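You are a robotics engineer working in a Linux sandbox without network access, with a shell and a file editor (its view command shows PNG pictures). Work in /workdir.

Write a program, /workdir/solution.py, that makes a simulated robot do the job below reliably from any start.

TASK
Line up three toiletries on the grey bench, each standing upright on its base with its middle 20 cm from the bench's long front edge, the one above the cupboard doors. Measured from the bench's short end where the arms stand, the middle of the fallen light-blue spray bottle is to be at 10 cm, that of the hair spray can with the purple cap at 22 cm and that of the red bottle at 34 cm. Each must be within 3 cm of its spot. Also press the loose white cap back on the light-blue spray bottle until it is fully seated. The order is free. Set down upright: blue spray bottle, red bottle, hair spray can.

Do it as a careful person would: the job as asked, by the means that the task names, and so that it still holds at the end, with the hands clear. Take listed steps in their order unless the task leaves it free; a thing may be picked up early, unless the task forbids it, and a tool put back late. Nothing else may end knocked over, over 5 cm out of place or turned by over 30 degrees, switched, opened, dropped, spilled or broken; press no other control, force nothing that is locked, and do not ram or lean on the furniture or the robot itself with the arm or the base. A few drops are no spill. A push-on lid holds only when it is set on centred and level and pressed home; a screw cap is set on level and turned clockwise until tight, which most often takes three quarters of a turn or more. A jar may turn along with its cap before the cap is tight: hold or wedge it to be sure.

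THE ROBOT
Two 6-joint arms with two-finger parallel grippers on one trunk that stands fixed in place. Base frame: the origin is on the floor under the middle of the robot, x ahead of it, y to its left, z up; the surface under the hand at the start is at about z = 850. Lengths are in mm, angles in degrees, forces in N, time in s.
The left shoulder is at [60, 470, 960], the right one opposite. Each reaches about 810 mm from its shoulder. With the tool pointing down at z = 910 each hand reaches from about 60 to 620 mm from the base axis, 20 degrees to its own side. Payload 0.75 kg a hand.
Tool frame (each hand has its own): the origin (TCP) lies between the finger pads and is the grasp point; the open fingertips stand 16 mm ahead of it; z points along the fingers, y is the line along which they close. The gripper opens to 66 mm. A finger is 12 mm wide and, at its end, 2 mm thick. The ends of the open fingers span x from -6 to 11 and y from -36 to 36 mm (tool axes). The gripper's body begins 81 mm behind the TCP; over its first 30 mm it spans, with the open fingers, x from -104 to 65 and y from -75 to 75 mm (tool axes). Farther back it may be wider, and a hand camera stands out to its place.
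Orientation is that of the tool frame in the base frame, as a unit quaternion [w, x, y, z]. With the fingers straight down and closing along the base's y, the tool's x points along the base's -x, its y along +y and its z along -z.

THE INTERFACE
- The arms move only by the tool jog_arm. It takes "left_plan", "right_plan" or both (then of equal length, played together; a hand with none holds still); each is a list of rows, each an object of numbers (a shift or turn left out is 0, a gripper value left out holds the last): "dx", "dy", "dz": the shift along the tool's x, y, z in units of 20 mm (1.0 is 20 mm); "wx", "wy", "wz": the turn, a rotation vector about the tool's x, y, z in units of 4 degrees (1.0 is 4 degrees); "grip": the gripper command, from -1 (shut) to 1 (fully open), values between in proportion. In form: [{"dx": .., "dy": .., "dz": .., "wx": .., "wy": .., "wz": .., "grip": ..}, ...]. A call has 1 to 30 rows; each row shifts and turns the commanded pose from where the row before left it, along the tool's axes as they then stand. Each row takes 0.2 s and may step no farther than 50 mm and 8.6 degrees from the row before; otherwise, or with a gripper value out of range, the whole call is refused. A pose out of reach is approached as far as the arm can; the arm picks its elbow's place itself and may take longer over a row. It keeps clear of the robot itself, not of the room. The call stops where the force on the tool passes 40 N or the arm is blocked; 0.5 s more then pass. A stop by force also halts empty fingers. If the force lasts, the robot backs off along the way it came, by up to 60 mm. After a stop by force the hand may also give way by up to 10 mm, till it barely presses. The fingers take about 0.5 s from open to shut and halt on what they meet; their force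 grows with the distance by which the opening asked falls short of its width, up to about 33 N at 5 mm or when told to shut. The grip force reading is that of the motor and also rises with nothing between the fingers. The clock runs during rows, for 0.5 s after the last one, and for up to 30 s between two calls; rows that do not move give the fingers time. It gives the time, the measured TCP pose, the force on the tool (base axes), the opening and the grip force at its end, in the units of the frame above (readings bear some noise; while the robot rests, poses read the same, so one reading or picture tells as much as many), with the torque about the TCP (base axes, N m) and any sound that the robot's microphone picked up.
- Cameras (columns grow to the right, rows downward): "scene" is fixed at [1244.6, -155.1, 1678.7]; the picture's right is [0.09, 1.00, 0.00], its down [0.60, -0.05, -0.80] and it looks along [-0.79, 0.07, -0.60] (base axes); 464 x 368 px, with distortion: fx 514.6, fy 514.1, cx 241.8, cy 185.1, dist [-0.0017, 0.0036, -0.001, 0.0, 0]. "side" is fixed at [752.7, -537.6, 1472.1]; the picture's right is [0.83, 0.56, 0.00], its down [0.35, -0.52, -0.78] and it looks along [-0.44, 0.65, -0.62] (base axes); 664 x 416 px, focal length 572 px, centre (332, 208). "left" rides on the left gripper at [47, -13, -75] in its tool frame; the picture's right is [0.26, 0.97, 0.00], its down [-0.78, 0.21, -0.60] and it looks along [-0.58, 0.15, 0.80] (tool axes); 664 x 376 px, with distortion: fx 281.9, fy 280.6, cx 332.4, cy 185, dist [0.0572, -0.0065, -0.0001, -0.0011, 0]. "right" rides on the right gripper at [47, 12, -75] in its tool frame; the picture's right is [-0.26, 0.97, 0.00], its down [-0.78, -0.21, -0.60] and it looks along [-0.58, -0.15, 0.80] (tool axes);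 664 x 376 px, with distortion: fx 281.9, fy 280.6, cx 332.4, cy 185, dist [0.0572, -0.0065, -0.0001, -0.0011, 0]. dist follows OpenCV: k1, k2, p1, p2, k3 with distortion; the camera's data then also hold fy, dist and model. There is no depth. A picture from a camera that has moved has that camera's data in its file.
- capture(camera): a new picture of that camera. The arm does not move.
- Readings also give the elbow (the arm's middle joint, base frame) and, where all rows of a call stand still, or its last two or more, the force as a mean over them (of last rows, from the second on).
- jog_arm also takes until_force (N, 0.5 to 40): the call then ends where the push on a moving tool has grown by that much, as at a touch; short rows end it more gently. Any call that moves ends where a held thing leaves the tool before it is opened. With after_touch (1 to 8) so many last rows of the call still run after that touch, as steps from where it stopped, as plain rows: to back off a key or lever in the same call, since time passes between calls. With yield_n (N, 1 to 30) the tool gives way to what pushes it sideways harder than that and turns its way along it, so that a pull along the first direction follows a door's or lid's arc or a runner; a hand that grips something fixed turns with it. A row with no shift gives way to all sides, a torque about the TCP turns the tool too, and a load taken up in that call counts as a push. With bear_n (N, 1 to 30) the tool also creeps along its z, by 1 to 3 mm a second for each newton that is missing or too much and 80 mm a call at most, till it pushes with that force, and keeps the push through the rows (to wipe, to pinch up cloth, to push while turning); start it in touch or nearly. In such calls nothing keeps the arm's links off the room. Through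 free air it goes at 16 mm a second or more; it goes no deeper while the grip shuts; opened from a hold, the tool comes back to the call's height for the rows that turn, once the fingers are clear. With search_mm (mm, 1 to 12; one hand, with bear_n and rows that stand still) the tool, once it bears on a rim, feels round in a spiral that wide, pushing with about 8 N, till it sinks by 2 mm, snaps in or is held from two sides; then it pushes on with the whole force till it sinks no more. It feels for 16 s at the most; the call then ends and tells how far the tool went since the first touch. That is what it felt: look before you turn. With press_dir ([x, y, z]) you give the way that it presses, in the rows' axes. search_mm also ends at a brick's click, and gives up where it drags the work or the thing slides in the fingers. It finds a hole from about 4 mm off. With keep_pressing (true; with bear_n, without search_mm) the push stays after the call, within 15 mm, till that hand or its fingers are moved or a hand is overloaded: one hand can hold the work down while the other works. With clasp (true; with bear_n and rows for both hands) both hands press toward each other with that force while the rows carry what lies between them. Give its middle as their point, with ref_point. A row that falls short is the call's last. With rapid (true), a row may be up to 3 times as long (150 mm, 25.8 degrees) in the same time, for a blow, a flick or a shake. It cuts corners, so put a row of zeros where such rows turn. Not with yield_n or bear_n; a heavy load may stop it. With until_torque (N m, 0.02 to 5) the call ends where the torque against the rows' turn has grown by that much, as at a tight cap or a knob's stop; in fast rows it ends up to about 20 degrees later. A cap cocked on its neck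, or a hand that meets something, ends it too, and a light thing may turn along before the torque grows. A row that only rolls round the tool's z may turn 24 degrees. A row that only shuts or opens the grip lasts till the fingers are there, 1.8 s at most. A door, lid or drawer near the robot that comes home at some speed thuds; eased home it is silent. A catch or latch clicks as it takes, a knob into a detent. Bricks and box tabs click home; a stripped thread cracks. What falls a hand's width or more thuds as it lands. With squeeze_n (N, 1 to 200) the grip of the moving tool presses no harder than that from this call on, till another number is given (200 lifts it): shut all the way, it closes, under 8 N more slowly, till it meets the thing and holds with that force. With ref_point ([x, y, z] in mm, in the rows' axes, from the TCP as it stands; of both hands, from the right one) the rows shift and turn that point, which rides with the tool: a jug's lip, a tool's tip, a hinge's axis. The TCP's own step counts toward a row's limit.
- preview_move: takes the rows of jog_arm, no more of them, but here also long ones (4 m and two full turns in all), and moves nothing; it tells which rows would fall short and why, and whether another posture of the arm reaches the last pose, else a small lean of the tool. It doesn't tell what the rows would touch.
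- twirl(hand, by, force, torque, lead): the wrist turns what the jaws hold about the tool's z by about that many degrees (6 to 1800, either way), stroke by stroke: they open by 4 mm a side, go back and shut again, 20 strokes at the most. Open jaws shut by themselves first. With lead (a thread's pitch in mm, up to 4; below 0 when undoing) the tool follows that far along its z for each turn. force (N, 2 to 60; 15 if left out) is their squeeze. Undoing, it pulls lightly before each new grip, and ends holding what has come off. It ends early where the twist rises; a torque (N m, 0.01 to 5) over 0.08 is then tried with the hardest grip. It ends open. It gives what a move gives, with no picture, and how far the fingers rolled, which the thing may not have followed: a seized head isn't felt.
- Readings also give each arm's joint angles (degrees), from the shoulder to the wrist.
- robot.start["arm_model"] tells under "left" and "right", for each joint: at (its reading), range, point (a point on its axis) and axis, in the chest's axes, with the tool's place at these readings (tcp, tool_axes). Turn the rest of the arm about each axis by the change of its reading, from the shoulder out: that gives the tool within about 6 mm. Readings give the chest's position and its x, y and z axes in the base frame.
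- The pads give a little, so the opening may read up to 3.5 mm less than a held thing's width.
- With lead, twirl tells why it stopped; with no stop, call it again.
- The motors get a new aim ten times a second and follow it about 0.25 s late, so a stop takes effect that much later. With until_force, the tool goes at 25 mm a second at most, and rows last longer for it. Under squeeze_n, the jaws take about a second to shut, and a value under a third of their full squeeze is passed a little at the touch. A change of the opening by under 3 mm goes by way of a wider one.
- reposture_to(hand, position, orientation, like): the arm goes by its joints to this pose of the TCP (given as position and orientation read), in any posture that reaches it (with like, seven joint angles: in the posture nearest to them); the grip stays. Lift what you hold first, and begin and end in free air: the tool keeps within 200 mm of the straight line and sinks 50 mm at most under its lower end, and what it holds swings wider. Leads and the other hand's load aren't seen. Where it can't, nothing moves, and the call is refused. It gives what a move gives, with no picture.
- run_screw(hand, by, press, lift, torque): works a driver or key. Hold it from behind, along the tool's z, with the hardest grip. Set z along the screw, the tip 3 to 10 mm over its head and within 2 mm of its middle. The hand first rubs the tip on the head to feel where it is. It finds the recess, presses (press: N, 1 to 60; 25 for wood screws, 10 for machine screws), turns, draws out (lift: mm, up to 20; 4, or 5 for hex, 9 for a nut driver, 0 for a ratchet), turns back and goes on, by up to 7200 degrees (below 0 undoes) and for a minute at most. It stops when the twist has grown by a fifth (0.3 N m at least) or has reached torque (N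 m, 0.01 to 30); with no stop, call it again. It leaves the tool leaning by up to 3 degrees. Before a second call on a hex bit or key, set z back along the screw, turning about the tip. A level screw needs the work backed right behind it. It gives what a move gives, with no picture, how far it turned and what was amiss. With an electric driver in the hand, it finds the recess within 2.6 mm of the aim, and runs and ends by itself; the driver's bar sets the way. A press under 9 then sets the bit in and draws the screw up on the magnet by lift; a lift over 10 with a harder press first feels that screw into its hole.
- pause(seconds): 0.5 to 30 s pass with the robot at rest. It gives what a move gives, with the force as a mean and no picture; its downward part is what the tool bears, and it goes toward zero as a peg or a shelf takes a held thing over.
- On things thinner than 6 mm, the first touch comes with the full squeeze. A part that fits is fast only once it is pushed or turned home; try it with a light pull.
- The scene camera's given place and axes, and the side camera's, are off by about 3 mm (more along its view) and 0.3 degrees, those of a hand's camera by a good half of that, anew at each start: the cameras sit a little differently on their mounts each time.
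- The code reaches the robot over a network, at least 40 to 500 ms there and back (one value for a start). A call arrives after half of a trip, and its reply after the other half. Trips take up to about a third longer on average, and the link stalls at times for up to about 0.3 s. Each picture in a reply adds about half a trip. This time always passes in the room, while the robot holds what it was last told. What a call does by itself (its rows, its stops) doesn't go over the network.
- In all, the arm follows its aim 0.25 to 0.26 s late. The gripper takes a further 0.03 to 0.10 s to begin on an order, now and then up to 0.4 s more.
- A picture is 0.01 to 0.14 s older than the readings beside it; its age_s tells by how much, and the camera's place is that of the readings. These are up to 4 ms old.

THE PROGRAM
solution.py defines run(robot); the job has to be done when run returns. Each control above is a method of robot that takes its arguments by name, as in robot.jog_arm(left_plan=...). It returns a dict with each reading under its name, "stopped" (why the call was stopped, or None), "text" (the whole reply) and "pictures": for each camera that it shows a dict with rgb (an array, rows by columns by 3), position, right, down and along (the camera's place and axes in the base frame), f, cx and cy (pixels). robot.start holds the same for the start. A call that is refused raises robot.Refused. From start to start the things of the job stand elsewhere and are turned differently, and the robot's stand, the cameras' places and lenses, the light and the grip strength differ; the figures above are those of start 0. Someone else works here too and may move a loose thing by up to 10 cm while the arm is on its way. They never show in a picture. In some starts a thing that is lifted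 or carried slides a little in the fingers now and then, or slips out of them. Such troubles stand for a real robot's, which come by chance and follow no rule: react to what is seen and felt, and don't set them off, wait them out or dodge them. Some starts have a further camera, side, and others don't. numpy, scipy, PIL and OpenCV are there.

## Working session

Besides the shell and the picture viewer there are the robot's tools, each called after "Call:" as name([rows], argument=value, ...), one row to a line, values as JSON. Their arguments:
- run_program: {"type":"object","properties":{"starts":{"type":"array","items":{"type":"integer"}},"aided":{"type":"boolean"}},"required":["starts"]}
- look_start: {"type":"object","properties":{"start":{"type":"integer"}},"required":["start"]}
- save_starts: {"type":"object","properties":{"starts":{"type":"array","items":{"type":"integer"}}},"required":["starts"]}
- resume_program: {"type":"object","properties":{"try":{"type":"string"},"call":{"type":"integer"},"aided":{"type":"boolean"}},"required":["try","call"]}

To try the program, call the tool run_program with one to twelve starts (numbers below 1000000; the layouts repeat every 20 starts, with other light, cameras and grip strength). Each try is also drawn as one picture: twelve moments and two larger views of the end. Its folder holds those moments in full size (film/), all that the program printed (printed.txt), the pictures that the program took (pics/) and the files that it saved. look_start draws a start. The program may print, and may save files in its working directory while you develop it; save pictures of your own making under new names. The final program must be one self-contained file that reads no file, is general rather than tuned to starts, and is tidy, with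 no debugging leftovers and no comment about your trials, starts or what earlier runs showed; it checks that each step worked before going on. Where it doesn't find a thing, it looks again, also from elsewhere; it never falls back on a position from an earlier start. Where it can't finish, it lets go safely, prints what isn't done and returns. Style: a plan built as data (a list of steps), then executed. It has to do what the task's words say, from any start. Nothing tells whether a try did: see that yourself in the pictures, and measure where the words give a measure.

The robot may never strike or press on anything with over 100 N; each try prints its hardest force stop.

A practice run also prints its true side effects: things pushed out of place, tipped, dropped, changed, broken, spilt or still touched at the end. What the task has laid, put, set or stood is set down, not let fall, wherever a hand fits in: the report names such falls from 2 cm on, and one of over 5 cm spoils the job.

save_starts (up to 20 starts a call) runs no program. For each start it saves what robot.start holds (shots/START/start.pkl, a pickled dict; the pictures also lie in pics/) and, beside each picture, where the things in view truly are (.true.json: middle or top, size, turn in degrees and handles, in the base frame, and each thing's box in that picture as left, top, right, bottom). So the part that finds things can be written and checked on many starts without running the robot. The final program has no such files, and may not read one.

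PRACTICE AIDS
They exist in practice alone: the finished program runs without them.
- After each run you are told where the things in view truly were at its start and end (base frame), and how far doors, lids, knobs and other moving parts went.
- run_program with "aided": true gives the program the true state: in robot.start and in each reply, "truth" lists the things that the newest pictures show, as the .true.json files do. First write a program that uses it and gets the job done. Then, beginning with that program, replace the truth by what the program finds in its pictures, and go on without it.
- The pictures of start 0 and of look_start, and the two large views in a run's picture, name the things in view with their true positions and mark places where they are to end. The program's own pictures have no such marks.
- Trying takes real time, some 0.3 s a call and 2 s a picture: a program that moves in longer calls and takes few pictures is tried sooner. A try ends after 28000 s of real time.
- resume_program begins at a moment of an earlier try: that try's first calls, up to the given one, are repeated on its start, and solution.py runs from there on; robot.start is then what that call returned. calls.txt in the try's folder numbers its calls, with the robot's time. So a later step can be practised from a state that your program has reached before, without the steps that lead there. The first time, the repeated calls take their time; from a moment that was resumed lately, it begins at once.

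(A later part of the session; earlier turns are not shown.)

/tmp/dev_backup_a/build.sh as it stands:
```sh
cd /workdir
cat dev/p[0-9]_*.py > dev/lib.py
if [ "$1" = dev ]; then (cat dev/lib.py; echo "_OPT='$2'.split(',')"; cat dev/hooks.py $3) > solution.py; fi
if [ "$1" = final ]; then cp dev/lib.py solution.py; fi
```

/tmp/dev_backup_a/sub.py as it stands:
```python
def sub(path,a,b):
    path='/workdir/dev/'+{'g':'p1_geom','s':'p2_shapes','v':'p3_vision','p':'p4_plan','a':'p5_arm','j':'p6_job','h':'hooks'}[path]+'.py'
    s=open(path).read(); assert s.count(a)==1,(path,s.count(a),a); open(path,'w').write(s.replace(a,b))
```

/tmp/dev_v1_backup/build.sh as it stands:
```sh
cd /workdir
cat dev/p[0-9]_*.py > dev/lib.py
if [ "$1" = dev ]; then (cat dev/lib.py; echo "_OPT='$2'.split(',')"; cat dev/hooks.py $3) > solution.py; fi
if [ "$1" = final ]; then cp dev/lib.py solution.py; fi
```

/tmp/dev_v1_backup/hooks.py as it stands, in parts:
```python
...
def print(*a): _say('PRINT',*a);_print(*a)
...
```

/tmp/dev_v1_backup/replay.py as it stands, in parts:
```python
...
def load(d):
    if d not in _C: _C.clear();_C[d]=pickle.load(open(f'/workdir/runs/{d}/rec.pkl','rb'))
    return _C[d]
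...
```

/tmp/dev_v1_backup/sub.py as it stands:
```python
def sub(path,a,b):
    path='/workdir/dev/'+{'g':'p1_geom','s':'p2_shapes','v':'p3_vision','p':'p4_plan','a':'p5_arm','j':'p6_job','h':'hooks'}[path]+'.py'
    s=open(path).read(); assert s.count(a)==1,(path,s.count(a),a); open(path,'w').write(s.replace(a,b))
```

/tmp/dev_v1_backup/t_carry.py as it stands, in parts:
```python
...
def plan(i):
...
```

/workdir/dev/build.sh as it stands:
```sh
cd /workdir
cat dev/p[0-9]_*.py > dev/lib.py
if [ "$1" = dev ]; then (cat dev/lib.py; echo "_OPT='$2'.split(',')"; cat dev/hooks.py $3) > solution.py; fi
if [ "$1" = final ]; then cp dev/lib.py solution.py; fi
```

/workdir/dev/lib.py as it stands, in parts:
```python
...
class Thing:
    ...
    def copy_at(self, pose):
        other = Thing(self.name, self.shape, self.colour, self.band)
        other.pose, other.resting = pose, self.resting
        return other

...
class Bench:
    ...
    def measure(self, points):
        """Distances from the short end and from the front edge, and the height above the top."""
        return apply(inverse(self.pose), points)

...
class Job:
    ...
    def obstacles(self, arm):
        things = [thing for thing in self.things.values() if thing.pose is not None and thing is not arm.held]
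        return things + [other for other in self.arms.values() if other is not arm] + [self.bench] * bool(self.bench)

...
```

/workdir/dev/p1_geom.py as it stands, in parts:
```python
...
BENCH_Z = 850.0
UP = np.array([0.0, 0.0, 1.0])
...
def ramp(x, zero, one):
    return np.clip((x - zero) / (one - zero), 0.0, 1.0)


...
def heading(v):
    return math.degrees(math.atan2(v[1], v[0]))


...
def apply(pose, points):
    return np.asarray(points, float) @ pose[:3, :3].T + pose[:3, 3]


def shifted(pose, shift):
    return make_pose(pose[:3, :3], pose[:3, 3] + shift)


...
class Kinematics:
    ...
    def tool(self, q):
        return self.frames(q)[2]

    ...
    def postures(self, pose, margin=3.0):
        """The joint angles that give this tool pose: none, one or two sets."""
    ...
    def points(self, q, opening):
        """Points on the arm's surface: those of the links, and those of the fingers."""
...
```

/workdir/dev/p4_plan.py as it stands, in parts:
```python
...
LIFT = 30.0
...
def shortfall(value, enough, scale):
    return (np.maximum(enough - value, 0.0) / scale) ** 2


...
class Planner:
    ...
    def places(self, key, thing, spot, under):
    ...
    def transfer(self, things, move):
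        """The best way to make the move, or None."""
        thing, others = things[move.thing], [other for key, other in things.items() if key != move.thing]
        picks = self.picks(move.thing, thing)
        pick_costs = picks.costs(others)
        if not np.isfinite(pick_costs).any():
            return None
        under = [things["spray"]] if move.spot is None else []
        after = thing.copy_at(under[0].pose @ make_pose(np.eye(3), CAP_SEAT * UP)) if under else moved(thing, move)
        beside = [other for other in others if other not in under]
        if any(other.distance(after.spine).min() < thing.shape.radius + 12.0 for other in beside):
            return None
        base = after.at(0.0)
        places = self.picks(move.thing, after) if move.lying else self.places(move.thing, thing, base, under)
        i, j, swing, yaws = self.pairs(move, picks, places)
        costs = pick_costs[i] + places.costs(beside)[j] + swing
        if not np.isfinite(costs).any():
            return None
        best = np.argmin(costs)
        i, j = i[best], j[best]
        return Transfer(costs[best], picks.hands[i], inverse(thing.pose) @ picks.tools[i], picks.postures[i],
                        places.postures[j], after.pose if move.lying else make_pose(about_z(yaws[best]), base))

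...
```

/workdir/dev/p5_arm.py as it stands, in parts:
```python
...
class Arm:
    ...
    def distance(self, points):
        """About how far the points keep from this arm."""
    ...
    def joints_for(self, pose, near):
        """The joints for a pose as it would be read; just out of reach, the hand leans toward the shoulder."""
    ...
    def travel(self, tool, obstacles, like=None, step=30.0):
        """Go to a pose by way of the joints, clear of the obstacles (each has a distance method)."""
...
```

```bash
cd /workdir/dev && cat > t_carry_list.py <<'EOF'
import pickle,sys
C=pickle.load(open('/workdir/dev/carries.pkl','rb'))
for key in sys.argv[2:]:
    r=pickle.load(open(f'/tmp/carry_{sys.argv[1]}_{key}.pkl','rb'))
    for i,v in r.items():
        if v and ((v[3]>90 and key!='cap') or (v[1]<50 and v[2]>15) or v[7]<16): print(key,i,C[i]['case'],C[i]['arm']['hand'][0],'rows %d edge %d exc %d top %d high %.1f room %d lost %d low %d'%v[:8],C[i]['arm']['posture'].round().astype(int),C[i]['like'].round().astype(int))
EOF
python3 t_carry_list.py f1 spray can red cap
```

```text
spray 42 ('n', 8) r rows 35 edge -2 exc 103 top 32 high 0.0 room 22 lost 6 low 16 [48 43 53 -1 81 44] [ 75  49  75 -81 102 125]
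spray 62 ('n', 12) r rows 35 edge -4 exc 104 top 135 high 0.4 room 33 lost 1 low 28 [46 39 61 -7 85 49] [ 74  35 104 -91  89 139]
spray 93 ('n', 18) r rows 37 edge 100 exc 0 top 90 high 0.2 room 20 lost 0 low 20 [44 35 69  9 68 39] [  74   34  106 -102   80  141]
spray 97 ('n', 19) r rows 38 edge 100 exc 0 top 113 high 0.6 room 33 lost 0 low 29 [41 38 63  6 88 43] [  68   21  126 -117   62  151]
spray 121 ('n', 24) r rows 46 edge 91 exc 8 top 90 high 0.2 room 23 lost 3 low 22 [46 43 54  1 81 48] [ 56  24 129  13 -63  -6]
spray 133 ('n', 26) r rows 34 edge 2 exc 98 top 41 high 0.0 room 26 lost 0 low 20 [42 48 42 10 82 43] [ 70  43  87 -93  86 130]
spray 137 ('n', 27) r rows 28 edge 100 exc 0 top 33 high 0.0 room 35 lost 4 low 15 [45 38 62 -7 86 45] [ 73  42  89 -81 100 132]
spray 142 ('n', 28) r rows 30 edge 100 exc 0 top 33 high 0.0 room 25 lost 0 low 13 [46 43 54  0 85 49] [ 75  42  90 -90  90 132]
spray 162 ('n', 32) r rows 37 edge 10 exc 89 top 132 high 0.4 room 36 lost 1 low 29 [46 39 62 -3 83 45] [  73   29  117 -104   81  147]
spray 171 ('n', 34) r rows 43 edge 65 exc 34 top 91 high 0.2 room 28 lost 2 low 18 [47 43 54  0 84 46] [ 56  23 131  12 -64  -5]
spray 193 ('n', 38) r rows 40 edge -2 exc 102 top 39 high 0.0 room 30 lost 0 low 14 [46 43 55  0 84 42] [ 75  41  91 -90  90 133]
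spray 198 ('n', 39) r rows 36 edge 8 exc 91 top 115 high 0.4 room 31 lost 4 low 29 [45 39 61 -5 84 46] [  73   29  118 -105   80  148]
spray 217 ('rb', 4) r rows 31 edge 15 exc 47 top 37 high 0.0 room 36 lost 0 low 17 [56 38 65 -5 90 33] [ 75  45  74 -74  97 122]
spray 223 ('rb', 6) r rows 29 edge 200 exc 0 top 45 high 0.0 room 27 lost 0 low 13 [ 38  39  66   2  50 151] [ 48  35  80 -66  82 114]
spray 232 ('rb', 8) r rows 35 edge 15 exc 84 top 44 high 0.0 room 17 lost 10 low 21 [ 47  42  54  -9  69 120] [ 75  50  75 -81 102 126]
spray 236 ('rb', 9) r rows 57 edge 19 exc 80 top 244 high 0.8 room 16 lost 18 low 29 [  42   47   47   -2   74 -115] [ 68  33 101  81 -67 -46]
spray 243 ('rb', 11) r rows 29 edge 26 exc 60 top 39 high 0.0 room 40 lost 0 low 22 [55 32 75 -6 84 42] [ 74  42  89 -81 100 132]
spray 246 ('rb', 12) r rows 50 edge 5 exc 94 top 143 high 0.4 room 22 lost 0 low 24 [ 44  36  66 -15  74 -14] [ 74  35 104 -91  89 139]
spray 256 ('rb', 15) r rows 32 edge 53 exc 46 top 34 high 0.0 room 30 lost 2 low 15 [45 42 55  5 76 54] [ 68  37 100 -95  85 137]
spray 274 ('rb', 19) r rows 45 edge 21 exc 78 top 123 high 0.3 room 2 lost 0 low 26 [40 41 57 -7 86 21] [  72   30  116 -105   80  147]
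spray 278 ('rb', 20) r rows 54 edge 82 exc 17 top 157 high 0.3 room 18 lost 8 low 26 [  49   29   79   -3   71 -141] [ 69  24 127  57 -74 -23]
spray 293 ('rb', 24) r rows 48 edge 64 exc 35 top 37 high 0.0 room 16 lost 5 low 12 [ 43  51  38   6  73 108] [ 56  20 129  15 -49  -8]
spray 310 ('rb', 28) r rows 26 edge 121 exc 38 top 137 high 0.5 room 13 lost 2 low 30 [38 28 80 -1 57 31] [ 55  41  64 -17  71 106]
spray 315 ('rb', 29) r rows 46 edge -3 exc 104 top 150 high 0.5 room 28 lost 0 low 30 [ 41  49  43  -7  82 -25] [ 70  44  86 -93  86 130]
spray 361 ('b', 38) r rows 75 edge -37 exc 137 top 218 high 0.4 room 18 lost 0 low 29 [  49   42   60  -28   85 -112] [ 72  26 103 100 -61 -58]
can 29 ('n', 6) r rows 22 edge 56 exc 37 top 91 high 0.5 room 29 lost 0 low 29 [ 68  35  69 -54  67  87] [ 45  26  91 -66  51  99]
can 31 ('n', 6) r rows 23 edge 60 exc 0 top 98 high 0.4 room 28 lost 16 low 29 [ 47  42  61 -51  87  99] [ 61  41  68 -53  32  68]
can 130 ('n', 26) r rows 22 edge 57 exc 36 top 90 high 0.5 room 25 lost 9 low 29 [ 69  35  69 -53  63  93] [ 46  26  91 -66  52  99]
can 132 ('n', 26) r rows 22 edge 60 exc 0 top 113 high 0.5 room 34 lost 10 low 29 [ 43  17  98 -61  36  90] [ 71  40  66 -58  53  84]
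can 213 ('rb', 3) r rows 17 edge 28 exc 0 top 91 high 0.5 room 27 lost 17 low 29 [ 74  33  76 -57  55  91] [ 52  25  97 -71  43 101]
can 240 ('rb', 10) r rows 20 edge 32 exc 0 top 92 high 0.4 room 29 lost 9 low 29 [ 66  31  80 -58  38  79] [ 49  21 102 -78  28  97]
can 289 ('rb', 23) r rows 25 edge 10 exc 21 top 108 high 0.4 room 20 lost 0 low 29 [ 70  27  86 -62  37  87] [ 53  25  96 -70  44 101]
can 300 ('rb', 26) r rows 22 edge 62 exc 32 top 110 high 0.5 room 16 lost 0 low 29 [ 67  28  83 -58  45  90] [ 52  37  75 -62  47  89]
can 301 ('rb', 26) r rows 21 edge 43 exc 16 top 108 high 0.6 room 16 lost 0 low 29 [ 53  34  72 -54  48  86] [ 73  40  70 -60  53  89]
can 305 ('rb', 27) l rows 15 edge 16 exc 19 top 36 high 0.0 room 14 lost 0 low 29 [ 41  16 104  71  40 -95] [ 38  44  63  54  38 -70]
can 350 ('b', 36) r rows 11 edge 32 exc 27 top 36 high 0.0 room 17 lost 0 low 29 [ 72  23  92 -64  50  99] [ 78  38  74 -62  56  94]
red 65 ('n', 13) r rows 19 edge 107 exc 30 top 92 high 0.4 room 9 lost 0 low 29 [ 62  26  92 -87  40 110] [ 48  45  63 -77  45  94]
red 106 ('n', 21) r rows 26 edge 31 exc 19 top 47 high 0.0 room 33 lost 0 low 21 [ 38  45  54  45  51 -70] [ 38  35  76 -51  24  62]
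red 146 ('n', 29) l rows 20 edge -13 exc 71 top 46 high 0.0 room 25 lost 13 low 21 [ 25  43  62  78  42 -90] [  31   27  100   81   65 -121]
red 147 ('n', 29) r rows 40 edge 11 exc 47 top 126 high 0.6 room 17 lost 9 low 24 [ 49  30  84 -90 -38  79] [ 40  47  59 -73  24  81]
red 197 ('n', 39) r rows 36 edge 35 exc 24 top 30 high 0.0 room 32 lost 0 low 21 [ 37  40  60  55  53 -77] [ 42  38  71 -58  40  78]
red 333 ('b', 33) r rows 44 edge 137 exc 0 top 125 high 0.4 room 23 lost 0 low 29 [ 38  27  75  66  56 -85] [ 47  45  50 -55  51  70]
red 349 ('b', 36) l rows 23 edge 21 exc 55 top 42 high 0.0 room 15 lost 0 low 29 [ 45  19 113  -8 -30   5] [ 39  59  44 -84 -20  80]
cap 222 ('rb', 5) r rows 23 edge 13 exc 46 top 249 high 0.7 room 17 lost 0 low 29 [ 63  36  68 -25  65  73] [ 54  22  70 -17  68  43]
cap 230 ('rb', 7) r rows 21 edge 19 exc 40 top 246 high 0.7 room 19 lost 0 low 29 [ 69  30  82 -39  70  98] [ 62  19  77 -34  86  95]
```

```bash
cd /workdir/dev && python3 - <<'EOF'
from sub import sub
sub('a','''    def travel(self, tool, obstacles, like=None, step=30.0):
        """Go to a pose by way of the joints, clear of the obstacles (each has a distance method)."""
''','''    def travel(self, tool, obstacles, like=None, step=30.0, bench=None):
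        """Go to a pose clear of the obstacles (each has a distance method), a load low and well over the bench."""
''')
sub('a','''            flat = points.reshape(-1, 3)
            gaps = [flat[:, 2] - BENCH_Z + 16.0] + [obstacle.distance(flat) for obstacle in obstacles]
            rooms = np.min(gaps, axis=0).reshape(len(points), -1).min(axis=1)
            drop = points[:, -len(load):, 2].min(axis=1) - BENCH_Z if len(load) else 0.0
            stretch = shortfall(postures[:, 2], 45.0, 12.0)
            return rooms, shortfall(rooms, 45.0, 9.0) + stretch + 2.0 * ramp(drop, 40.0, 80.0)
''','''            gaps = np.min([obstacle.distance(points.reshape(-1, 3)) for obstacle in obstacles], axis=0)
            rooms = np.array([gaps.reshape(len(points), -1).min(axis=1), points[..., 2].min(axis=1) - BENCH_Z + 16.0])
            tolls = shortfall(rooms, 45.0, 9.0).sum(axis=0) + shortfall(postures[:, 2], 45.0, 12.0)
            if self.held:
                carried = bench.measure(points[:, -len(load):])
                drop, inside = carried[..., 2].min(axis=1), carried.mean(axis=1)[:, :2].min(axis=1)
                tolls += 2.0 * ramp(drop, 40.0, 80.0) + 4.0 * ramp(drop, 80.0, 250.0) + shortfall(inside, 90.0, 30.0)
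            return rooms.min(axis=0), tolls
''')
sub('j','''        arm.travel(shifted(tool, LIFT * UP), self.obstacles(arm), like=posture, step=22.0)
''','''        arm.travel(shifted(tool, LIFT * UP), self.obstacles(arm), like=posture, step=22.0, bench=self.bench)
''')
sub('j','''                   like=self.transfer.end_posture, step=22.0)
''','''                   like=self.transfer.end_posture, step=22.0, bench=self.bench)
''')
EOF
grep -n "\.travel(" p*.py; cd .. && bash dev/build.sh && cd dev && export OMP_NUM_THREADS=1 && python3 t_carry.py f2 spray can red cap; python3 t_carry_list.py f2 spray can red cap
```

```text
p6_job.py:178:            arm.travel(make_pose(aim(yaw, pitch), position), self.obstacles(arm), like=EASY_POSTURE, step=40.0)
p6_job.py:253:        arm.travel(shifted(tool, LIFT * UP), self.obstacles(arm), like=posture, step=22.0, bench=self.bench)
p6_job.py:269:        arm.travel(backed_off(thing.pose @ grasp, BACK_OFF + 8), self.obstacles(arm), like=self.transfer.posture)
p6_job.py:297:        arm.travel(self.holding_upright(arm, bottle.at(CAP_SEAT + CAP_HOVER + 6)), self.obstacles(arm),
spray 90 of 90 rows 33.3 edge [58, 83, 99, 100] excursion [0, 17, 42] top [39, 45, 91, 144] share high 0.048 room [3, 19, 25, 29] room lost [0, 7, 17] low [15, 20, 26] time [0, 1, 2]
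can 105 of 105 rows 13.8 edge [24, 32, 39, 60] excursion [0, 0, 17] top [35, 38, 67, 114] share high 0.048 room [15, 25, 37, 38] room lost [0, 4, 21] low [24, 27, 30] time [0, 0, 1]
red 57 of 57 rows 18.2 edge [-10, 43, 49, 63] excursion [0, 9, 73] top [38, 42, 49, 442] share high 0.032 room [10, 19, 22, 28] room lost [0, 2, 21] low [16, 22, 30] time [0, 0, 2]
cap 117 of 117 rows 20.9 edge [38, 88, 90, 100] excursion [9, 11, 22] top [231, 232, 243, 244] share high 0.627 room [15, 17, 19, 19] room lost [0, 0, 5] low [27, 29, 30] time [0, 0, 0]
spray 42 ('n', 8) r rows 33 edge 57 exc 42 top 114 high 0.4 room 28 lost 0 low 29 [48 43 53 -1 81 44] [ 75  49  75 -81 102 125]
spray 62 ('n', 12) r rows 34 edge 82 exc 17 top 118 high 0.5 room 28 lost 6 low 30 [46 39 61 -7 85 49] [ 74  35 104 -91  89 139]
spray 93 ('n', 18) r rows 36 edge 99 exc 1 top 90 high 0.2 room 20 lost 0 low 23 [44 35 69  9 68 39] [  74   34  106 -102   80  141]
spray 97 ('n', 19) r rows 38 edge 100 exc 0 top 113 high 0.6 room 33 lost 0 low 29 [41 38 63  6 88 43] [  68   21  126 -117   62  151]
spray 121 ('n', 24) r rows 39 edge 91 exc 8 top 133 high 0.3 room 24 lost 2 low 27 [46 43 54  1 81 48] [ 56  24 129  13 -63  -6]
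spray 198 ('n', 39) r rows 35 edge 67 exc 32 top 115 high 0.4 room 24 lost 11 low 29 [45 39 61 -5 84 46] [  73   29  118 -105   80  148]
spray 246 ('rb', 12) r rows 48 edge 62 exc 37 top 143 high 0.4 room 22 lost 0 low 29 [ 44  36  66 -15  74 -14] [ 74  35 104 -91  89 139]
spray 266 ('rb', 17) r rows 50 edge 100 exc 0 top 54 high 0.0 room 28 lost 0 low 14 [ 47  47  45  -2  80 -87] [ 52  20 139   7 -68  -3]
spray 274 ('rb', 19) r rows 38 edge 82 exc 17 top 129 high 0.4 room 2 lost 0 low 26 [40 41 57 -7 86 21] [  72   30  116 -105   80  147]
spray 315 ('rb', 29) r rows 43 edge 67 exc 33 top 134 high 0.6 room 28 lost 0 low 30 [ 41  49  43  -7  82 -25] [ 70  44  86 -93  86 130]
spray 361 ('b', 38) r rows 62 edge 99 exc 0 top 92 high 0.3 room 18 lost 0 low 28 [  49   42   60  -28   85 -112] [ 72  26 103 100 -61 -58]
can 29 ('n', 6) r rows 21 edge 76 exc 17 top 90 high 0.5 room 26 lost 3 low 29 [ 68  35  69 -54  67  87] [ 45  26  91 -66  51  99]
can 31 ('n', 6) r rows 25 edge 60 exc 0 top 98 high 0.4 room 28 lost 16 low 29 [ 47  42  61 -51  87  99] [ 61  41  68 -53  32  68]
can 130 ('n', 26) r rows 20 edge 94 exc 0 top 90 high 0.5 room 25 lost 9 low 29 [ 69  35  69 -53  63  93] [ 46  26  91 -66  52  99]
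can 132 ('n', 26) r rows 22 edge 60 exc 0 top 113 high 0.5 room 34 lost 10 low 29 [ 43  17  98 -61  36  90] [ 71  40  66 -58  53  84]
can 213 ('rb', 3) r rows 21 edge 28 exc 0 top 91 high 0.4 room 23 lost 21 low 29 [ 74  33  76 -57  55  91] [ 52  25  97 -71  43 101]
can 240 ('rb', 10) r rows 19 edge 32 exc 0 top 91 high 0.4 room 23 lost 15 low 29 [ 66  31  80 -58  38  79] [ 49  21 102 -78  28  97]
can 300 ('rb', 26) r rows 20 edge 94 exc 0 top 110 high 0.5 room 16 lost 0 low 29 [ 67  28  83 -58  45  90] [ 52  37  75 -62  47  89]
can 301 ('rb', 26) r rows 19 edge 60 exc 0 top 110 high 0.5 room 16 lost 0 low 29 [ 53  34  72 -54  48  86] [ 73  40  70 -60  53  89]
can 366 ('b', 39) r rows 19 edge 69 exc 0 top 109 high 0.5 room 24 lost 17 low 29 [ 73  20  97 -67  44  96] [ 53  25  97 -71  44 101]
red 65 ('n', 13) r rows 19 edge 107 exc 30 top 92 high 0.4 room 9 lost 0 low 29 [ 62  26  92 -87  40 110] [ 48  45  63 -77  45  94]
red 146 ('n', 29) l rows 17 edge -10 exc 68 top 30 high 0.0 room 17 lost 20 low 18 [ 25  43  62  78  42 -90] [  31   27  100   81   65 -121]
red 147 ('n', 29) r rows 50 edge 55 exc 3 top 441 high 0.9 room 15 lost 10 low 29 [ 49  30  84 -90 -38  79] [ 40  47  59 -73  24  81]
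red 333 ('b', 33) r rows 53 edge 137 exc 0 top 129 high 0.3 room 23 lost 0 low 24 [ 38  27  75  66  56 -85] [ 47  45  50 -55  51  70]
cap 222 ('rb', 5) r rows 17 edge 38 exc 21 top 216 high 0.9 room 17 lost 0 low 29 [ 63  36  68 -25  65  73] [ 54  22  70 -17  68  43]
```

```bash
cd /workdir/dev && python3 - <<'EOF'
from sub import sub
sub('a','''                tolls += 2.0 * ramp(drop, 40.0, 80.0) + 4.0 * ramp(drop, 80.0, 250.0) + shortfall(inside, 90.0, 30.0)
''','''                tolls += 2.0 * ramp(drop, 40.0, 80.0) + 12.0 * ramp(drop, 80.0, 400.0) + shortfall(inside, 90.0, 30.0)
''')
EOF
cd .. && bash dev/build.sh && cd dev && export OMP_NUM_THREADS=1 && python3 t_carry.py f3 spray can red cap; python3 t_carry_list.py f3 red; cd .. && bash dev/build.sh dev none; cat dev/stats.py
```

```text
spray 90 of 90 rows 33.3 edge [58, 85, 100, 100] excursion [0, 10, 42] top [39, 45, 91, 144] share high 0.046 room [3, 19, 25, 29] room lost [0, 7, 17] low [15, 20, 25] time [0, 1, 2]
can 105 of 105 rows 13.8 edge [24, 32, 39, 60] excursion [0, 0, 17] top [35, 38, 67, 114] share high 0.049 room [15, 25, 37, 38] room lost [0, 4, 21] low [24, 27, 30] time [0, 0, 1]
red 57 of 57 rows 18.1 edge [-10, 43, 49, 63] excursion [0, 9, 73] top [38, 42, 49, 442] share high 0.032 room [10, 20, 22, 28] room lost [0, 2, 21] low [16, 22, 30] time [0, 0, 1]
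cap 117 of 117 rows 20.9 edge [38, 88, 91, 100] excursion [9, 11, 22] top [231, 232, 243, 245] share high 0.626 room [15, 17, 19, 19] room lost [0, 0, 5] low [27, 29, 30] time [0, 0, 0]
red 65 ('n', 13) r rows 19 edge 107 exc 30 top 92 high 0.4 room 9 lost 0 low 29 [ 62  26  92 -87  40 110] [ 48  45  63 -77  45  94]
red 146 ('n', 29) l rows 17 edge -10 exc 68 top 30 high 0.0 room 17 lost 20 low 18 [ 25  43  62  78  42 -90] [  31   27  100   81   65 -121]
red 147 ('n', 29) r rows 49 edge 56 exc 2 top 441 high 0.9 room 23 lost 2 low 29 [ 49  30  84 -90 -38  79] [ 40  47  59 -73  24  81]
red 333 ('b', 33) r rows 53 edge 137 exc 0 top 129 high 0.3 room 23 lost 0 low 24 [ 38  27  75  66  56 -85] [ 47  45  50 -55  51  70]
import sys,re,glob
for d in sorted(sum((glob.glob(f'/workdir/runs/{p}*') for p in sys.argv[1:]),[]),key=lambda d:(d.split('/')[-1][:3],int(d.split('start')[1]))):
    L=open(d+'/log.txt').read().split('\n');out=d.split('/')[-1][4:]+':';step=None;tl=[]
    for l in L:
        m=re.match(r"> (\w+) \('(\w+)'",l)
        if m:
            if step=='set_down': out+=' t'+','.join(tl)
            step=m[1];tl=[]
            if step=='pick': out+=' | '+m[2]
        m=re.search(r'transfer (\w)\w+ cost (\S+) pitch (\S+) h (\S+)',l)
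        if m: out+=' %s%s/%s'%(m[1],m[3].replace('-0','0'),m[4])
        if 'sight_held' in l and step=='set_down':
            m=re.search(r'\| \w+ (\[.*?\]).* t(\d+)',l)
            if m: tl.append(m[2]+('!%.0f'%e if (e:=max(abs(float(x)) for x in m[1][1:-1].split()))>6 else ''))
        if 'bear_n' in l and step=='press_on': out+=' '+re.search(r"bear_n': (\d+)",l)[1]+('S' if 'snap' in l else '')
        if 'PRINT' in l and 'Done' not in l: out+=' <'+l[15:60]+'>'
        if re.search('leant|blocked|thud|stopped in',l) and 'held thing' not in l: out+=' {'+l[-70:]+'}'
    print(out)
```

```bash
cd /workdir/dev && python3 - <<'EOF'
from sub import sub
sub('a','''        nodes.append(np.clip(q + (0, -25, -10, 0, 0, 0), kin.limits[:, 0] + 6, kin.limits[:, 1] - 6))
''','''        nodes += [np.clip(q - (0, back, 0.4 * back, 0, 0, 0), *(kin.limits + (6, -6)).T) for back in (2, 6, 25)]
''')
EOF
cd .. && bash dev/build.sh && cd dev && export OMP_NUM_THREADS=1 && python3 t_carry.py f4 spray can red cap; python3 t_carry_list.py f4 red spray; sed -n '/^def way_points/,/^def find_path/p' p5_arm.py; cd .. && bash dev/build.sh dev none
```

```text
spray 90 of 90 rows 33.1 edge [58, 87, 100, 100] excursion [0, 9, 42] top [40, 48, 91, 144] share high 0.049 room [3, 19, 25, 29] room lost [0, 7, 19] low [13, 20, 25] time [0, 1, 2]
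can 105 of 105 rows 13.7 edge [24, 32, 39, 60] excursion [0, 0, 12] top [35, 38, 73, 110] share high 0.051 room [13, 25, 37, 38] room lost [0, 4, 20] low [24, 27, 30] time [0, 0, 1]
red 57 of 57 rows 18.3 edge [-10, 43, 49, 63] excursion [0, 9, 73] top [40, 46, 58, 442] share high 0.029 room [10, 20, 22, 28] room lost [0, 2, 21] low [18, 22, 30] time [0, 0, 2]
cap 117 of 117 rows 21.0 edge [39, 88, 98, 100] excursion [2, 11, 21] top [231, 238, 243, 247] share high 0.626 room [15, 17, 19, 19] room lost [0, 0, 5] low [27, 29, 30] time [0, 0, 0]
red 65 ('n', 13) r rows 20 edge 107 exc 30 top 110 high 0.4 room 9 lost 0 low 29 [ 62  26  92 -87  40 110] [ 48  45  63 -77  45  94]
red 146 ('n', 29) l rows 17 edge -10 exc 68 top 30 high 0.0 room 17 lost 20 low 18 [ 25  43  62  78  42 -90] [  31   27  100   81   65 -121]
red 147 ('n', 29) r rows 49 edge 56 exc 2 top 441 high 0.9 room 23 lost 2 low 29 [ 49  30  84 -90 -38  79] [ 40  47  59 -73  24  81]
red 333 ('b', 33) r rows 52 edge 137 exc 0 top 160 high 0.4 room 23 lost 0 low 29 [ 38  27  75  66  56 -85] [ 47  45  50 -55  51  70]
spray 62 ('n', 12) r rows 32 edge 82 exc 17 top 118 high 0.5 room 26 lost 8 low 30 [46 39 61 -7 85 49] [ 74  35 104 -91  89 139]
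spray 93 ('n', 18) r rows 37 edge 100 exc 0 top 94 high 0.2 room 20 lost 0 low 28 [44 35 69  9 68 39] [  74   34  106 -102   80  141]
spray 121 ('n', 24) r rows 46 edge 91 exc 8 top 90 high 0.2 room 23 lost 3 low 22 [46 43 54  1 81 48] [ 56  24 129  13 -63  -6]
spray 142 ('n', 28) r rows 30 edge 100 exc 0 top 33 high 0.0 room 25 lost 0 low 13 [46 43 54  0 85 49] [ 75  42  90 -90  90 132]
spray 162 ('n', 32) r rows 32 edge 100 exc 0 top 115 high 0.6 room 19 lost 18 low 29 [46 39 62 -3 83 45] [  73   29  117 -104   81  147]
spray 198 ('n', 39) r rows 34 edge 100 exc 0 top 113 high 0.6 room 22 lost 14 low 29 [45 39 61 -5 84 46] [  73   29  118 -105   80  148]
spray 225 ('rb', 6) r rows 17 edge 100 exc 0 top 99 high 0.5 room 31 lost 0 low 29 [ 40  13 114  86 -33 -64] [ 63  21 108  85 -42 -59]
spray 246 ('rb', 12) r rows 48 edge 62 exc 37 top 143 high 0.4 room 22 lost 0 low 29 [ 44  36  66 -15  74 -14] [ 74  35 104 -91  89 139]
spray 266 ('rb', 17) r rows 41 edge 100 exc 0 top 55 high 0.0 room 28 lost 0 low 14 [ 47  47  45  -2  80 -87] [ 52  20 139   7 -68  -3]
spray 274 ('rb', 19) r rows 38 edge 82 exc 17 top 129 high 0.4 room 2 lost 0 low 26 [40 41 57 -7 86 21] [  72   30  116 -105   80  147]
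spray 315 ('rb', 29) r rows 40 edge 67 exc 33 top 143 high 0.6 room 28 lost 0 low 30 [ 41  49  43  -7  82 -25] [ 70  44  86 -93  86 130]
spray 361 ('b', 38) r rows 65 edge 99 exc 0 top 92 high 0.3 room 18 lost 0 low 28 [  49   42   60  -28   85 -112] [ 72  26 103 100 -61 -58]
def way_points(kin, start, goal, load, chance):
    """Postures that a path may pass through; with a load, many keep it just above the bench."""
    nodes = [start, goal]
    for share in np.linspace(0.0, 1.0, 7):
        q = start + share * (goal - start)
        tool = kin.tool(q)
        inward = unit((kin.shoulder - tool[:3, 3]) * (1, 1, 0))
        shifts = [rise * UP + pull * inward for rise, pull in ((60, 30), (130, 40), (220, 80))]
        shifts += [np.append(chance.normal(0.0, 60.0, 2), rise) for rise in (80.0, 160.0)]
        if share in (0.0, 1.0):
            shifts += [rise * UP - back * tool[:3, 2] for rise in (0, 50, 120) for back in (50, 110)] + [50 * UP]
        poses = [shifted(tool, shift) for shift in shifts]
        for pose in [tool] + [part_way(kin.tool(start), kin.tool(goal), share)] * bool(len(load)):
            level = BENCH_Z + LIFT + 5 - apply(pose, load)[:, 2].min() if len(load) else 0.0
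            poses += [shifted(pose, np.append(chance.normal(0.0, spread, 2), level)) for spread in (0, 60, 60, 60, 60)]
        nodes += [kin.nearest_posture(pose, q) for pose in poses]
        nodes += [np.clip(q - (0, back, 0.4 * back, 0, 0, 0), *(kin.limits + (6, -6)).T) for back in (2, 6, 25)]
    return np.array([q for q in nodes if q is not None])


def find_path(nodes, judge, caution):
```

```bash
cd /workdir/dev && export OMP_NUM_THREADS=1 && python3 - <<'EOF'
from t_carry import *
np.set_printoptions(precision=0,suppress=True,linewidth=200)
for i in (146,147):
    c,arm,other,obs,B=load(i)
    print(i,[(t.name[:4],B.measure(t.middle)[:2]) for t in obs+[arm.held]],'grasp',c['in_hand'][:3,3],np.degrees(np.arcsin(c['in_hand'][2,2])))
    goal=arm.joints_for(c['tool'],c['like']);t=arm.held
    for q in np.linspace(arm.posture,goal,7):
        q=q+arm.offsets;cc=t.copy_at(arm.kin.tool(q)@arm.in_hand);h=apply(cc.pose,t.shape.hull);pts=np.vstack([*arm.kin.points(q,arm.opening),h])
        print('  ',q,B.measure(cc.middle),np.array([o.distance(pts).min() for o in obs+[other,B]]),'yaw',round(heading(arm.kin.tool(q)[:3,2])))
    tr,_=plan(i);print(tr[::5])
EOF
```

```text
146 [('hair', array([180.,  80.])), ('blue', array([165., 198.])), ('whit', array([110., 277.])), ('red ', array([296.,  58.]))] grasp [89.  0. 36.] -22.000000000000004
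   [ 25.  44.  62.  75.  42. -90.] [296.  58. 118.] [ 38. 106. 255. 361. 297.] yaw -69
   [ 26.  41.  68.  75.  46. -95.] [259.  64. 113.] [ 25.  90. 227. 344. 274.] yaw -75
   [ 27.  37.  74.  75.  50. -99.] [221.  68. 109.] [ -7.  87. 200. 315. 249.] yaw -81
   [  28.   34.   80.   75.   54. -103.] [181.  69. 106.] [-16.  87. 181. 289. 238.] yaw -88
   [  29.   31.   86.   75.   58. -108.] [140.  67. 104.] [ -6.  88. 172. 268. 231.] yaw -94
   [  30.   28.   92.   75.   61. -112.] [ 99.  63. 104.] [ 30.  91. 173. 255. 231.] yaw -100
   [  31.   24.   98.   75.   65. -117.] [ 57.  56. 104.] [ 46.  99. 186. 250. 245.] yaw -107
[[ 296.   58.   30.   38.   30.    1.   25.   44.   62.   75.   42.  -90.]
 [ 222.   10.   18.   34.   18.    1.   20.   36.   78.   75.   61. -105.]
 [ 154.   14.   24.   18.   24.    1.   21.   31.   88.   76.   67. -112.]
 [  60.   60.   30.   48.   30.    1.   31.   24.   98.   78.   65. -116.]]
147 [('hair', array([180.,  80.])), ('blue', array([165., 198.])), ('whit', array([110., 277.])), ('red ', array([59., 59.]))] grasp [102.   0.  41.] -22.000000000000004
   [ 48.  31.  84. -95. -39.  78.] [ 60.  59. 118.] [ 45.  73. 114. 120.  58.] yaw 90
   [ 46.  33.  79. -91. -28.  77.] [125.  61. 125.] [  8.  76. 112. 155.  58.] yaw 76
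   [ 45.  36.  75. -87. -17.  76.] [186.  75. 131.] [-18.  76. 114. 186.  49.] yaw 63
   [ 43.  38.  70. -83.  -7.  74.] [242.  99. 134.] [  5.  60. 119. 212.  43.] yaw 50
   [ 42.  40.  66. -78.   4.  73.] [289. 133. 135.] [ 19.  42. 126. 245.  39.] yaw 38
   [ 40.  43.  61. -74.  15.  72.] [327. 173. 132.] [ 45.  56. 130. 281.  30.] yaw 25
   [ 38.  45.  57. -70.  25.  71.] [354. 217. 125.] [ 76.  66. 133. 298.  22.] yaw 13
[[  60.   59.   30.   45.   30.    1.   48.   31.   84.  -95.  -39.   78.]
 [  75.   58.   97.   50.   97.    1.   48.   27.   78. -104.  -37.   90.]
 [ 130.   64.  191.   30.  137.    1.   46.   24.   72.  -96.  -26.   86.]
 [ 172.   93.  288.   59.  141.    1.   45.   21.   66.  -88.  -15.   81.]
 [ 200.  141.  379.   74.  146.    1.   44.   18.   60.  -81.   -5.   77.]
 [ 211.  188.  442.   87.  149.    1.   43.   15.   56.  -75.    4.   74.]
 [ 258.  174.  344.   58.  139.    1.   42.   22.   57.  -72.   10.   74.]
 [ 293.  171.  242.   55.  129.    1.   42.   29.   58.  -70.   15.   74.]
 [ 315.  178.  141.   51.  118.    1.   42.   36.   59.  -68.   21.   74.]
 [ 323.  194.   43.   34.   43.    1.   41.   42.   60.  -66.   27.   74.]]
```

```bash
cd /workdir/dev && export OMP_NUM_THREADS=1 && cat > t_plans.py <<'EOF'
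from t_rand import *
if __name__=='__main__':
    with Pool(2) as Q: res=Q.map(one,[('n',i) for i in range(20)],1)
    for r in res: print(r[0][1],'' if r[1] else 'FAIL',r[5].split(')',1)[1])
EOF
python3 t_plans.py > /tmp/plans_a.txt; cp p4_plan.py /tmp/p4_before_block.py; python3 - <<'EOF'
from sub import sub
sub('p','''        costs = pick_costs[i] + places.costs(beside)[j] + swing
''','''        way = np.linspace(thing.middle, after.middle, 16)
        in_the_way = sum(ramp(other.distance(way).min(), thing.shape.radius, 0.0) for other in beside)
        costs = pick_costs[i] + places.costs(beside)[j] + swing + 4.0 * in_the_way
''')
EOF
cd .. && bash dev/build.sh && cd dev && python3 t_plans.py > /tmp/plans_b.txt; cat /tmp/plans_a.txt; diff /tmp/plans_a.txt /tmp/plans_b.txt | grep '^>'
```

```text
0   | cap@ r c1 | spray r c2 | red r c16 | cap r c0 | can l c1
1   | red r c9 | cap@ r c1 | spray r c4 | can l c1 | cap r c0
2   | red r c8 | cap@ r c1 | spray r c3 | cap r c0 | can l c1
3   | cap@ r c1 | red r c2 | spray r c1 | cap r c0 | can l c1
4   | cap@ r c6 | spray r c12 | red l c10 | cap r c3 | can l c1
5   | red r c9 | cap@ r c6 | spray r c5 | cap r c4 | can l c1
6   | can@ r c2 | red r c12 | can@ r c1 | spray r c13 | can l c1 | cap r c13
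7   | red r c2 | cap@ r c2 | spray r c1 | cap r c0 | can l c1
8   | can@ l c0 | red r c14 | spray r c6 | can l c0 | cap r c17
9   | can@ l c0 | red@ l c6 | red r c3 | spray r c13 | can l c1 | cap r c15
10   | red r c11 | cap@ r c1 | spray r c1 | cap r c0 | can l c1
11   | can@ r c0 | red r c1 | spray r c2 | can r c11 | cap r c11
12   | red r c4 | spray r c3 | can l c1 | cap r c13
13   | red r c29 | cap@ r c3 | spray r c3 | cap r c1 | can l c0
14   | cap@ r c5 | spray r c10 | red l c13 | cap r c3 | can l c1
15   | red r c7 | cap@ r c1 | spray r c2 | cap r c0 | can r c12
16   | red l c13 | can@ l c0 | spray r c6 | can l c0 | cap r c13
17   | red r c8 | cap@ r c2 | spray r c7 | cap r c1 | can l c1
18   | can@ l c0 | red r c3 | spray r c6 | can l c0 | cap r c17
19   | cap@ r c1 | red r c18 | spray r c1 | cap r c0 | can l c1
> 9   | red@ l c6 | can@ l c0 | red r c7 | spray r c13 | can l c1 | cap r c15
```

```bash
cd /workdir && bash dev/build.sh dev none && awk 'length>120' dev/lib.py
```

```text
(no output)
```

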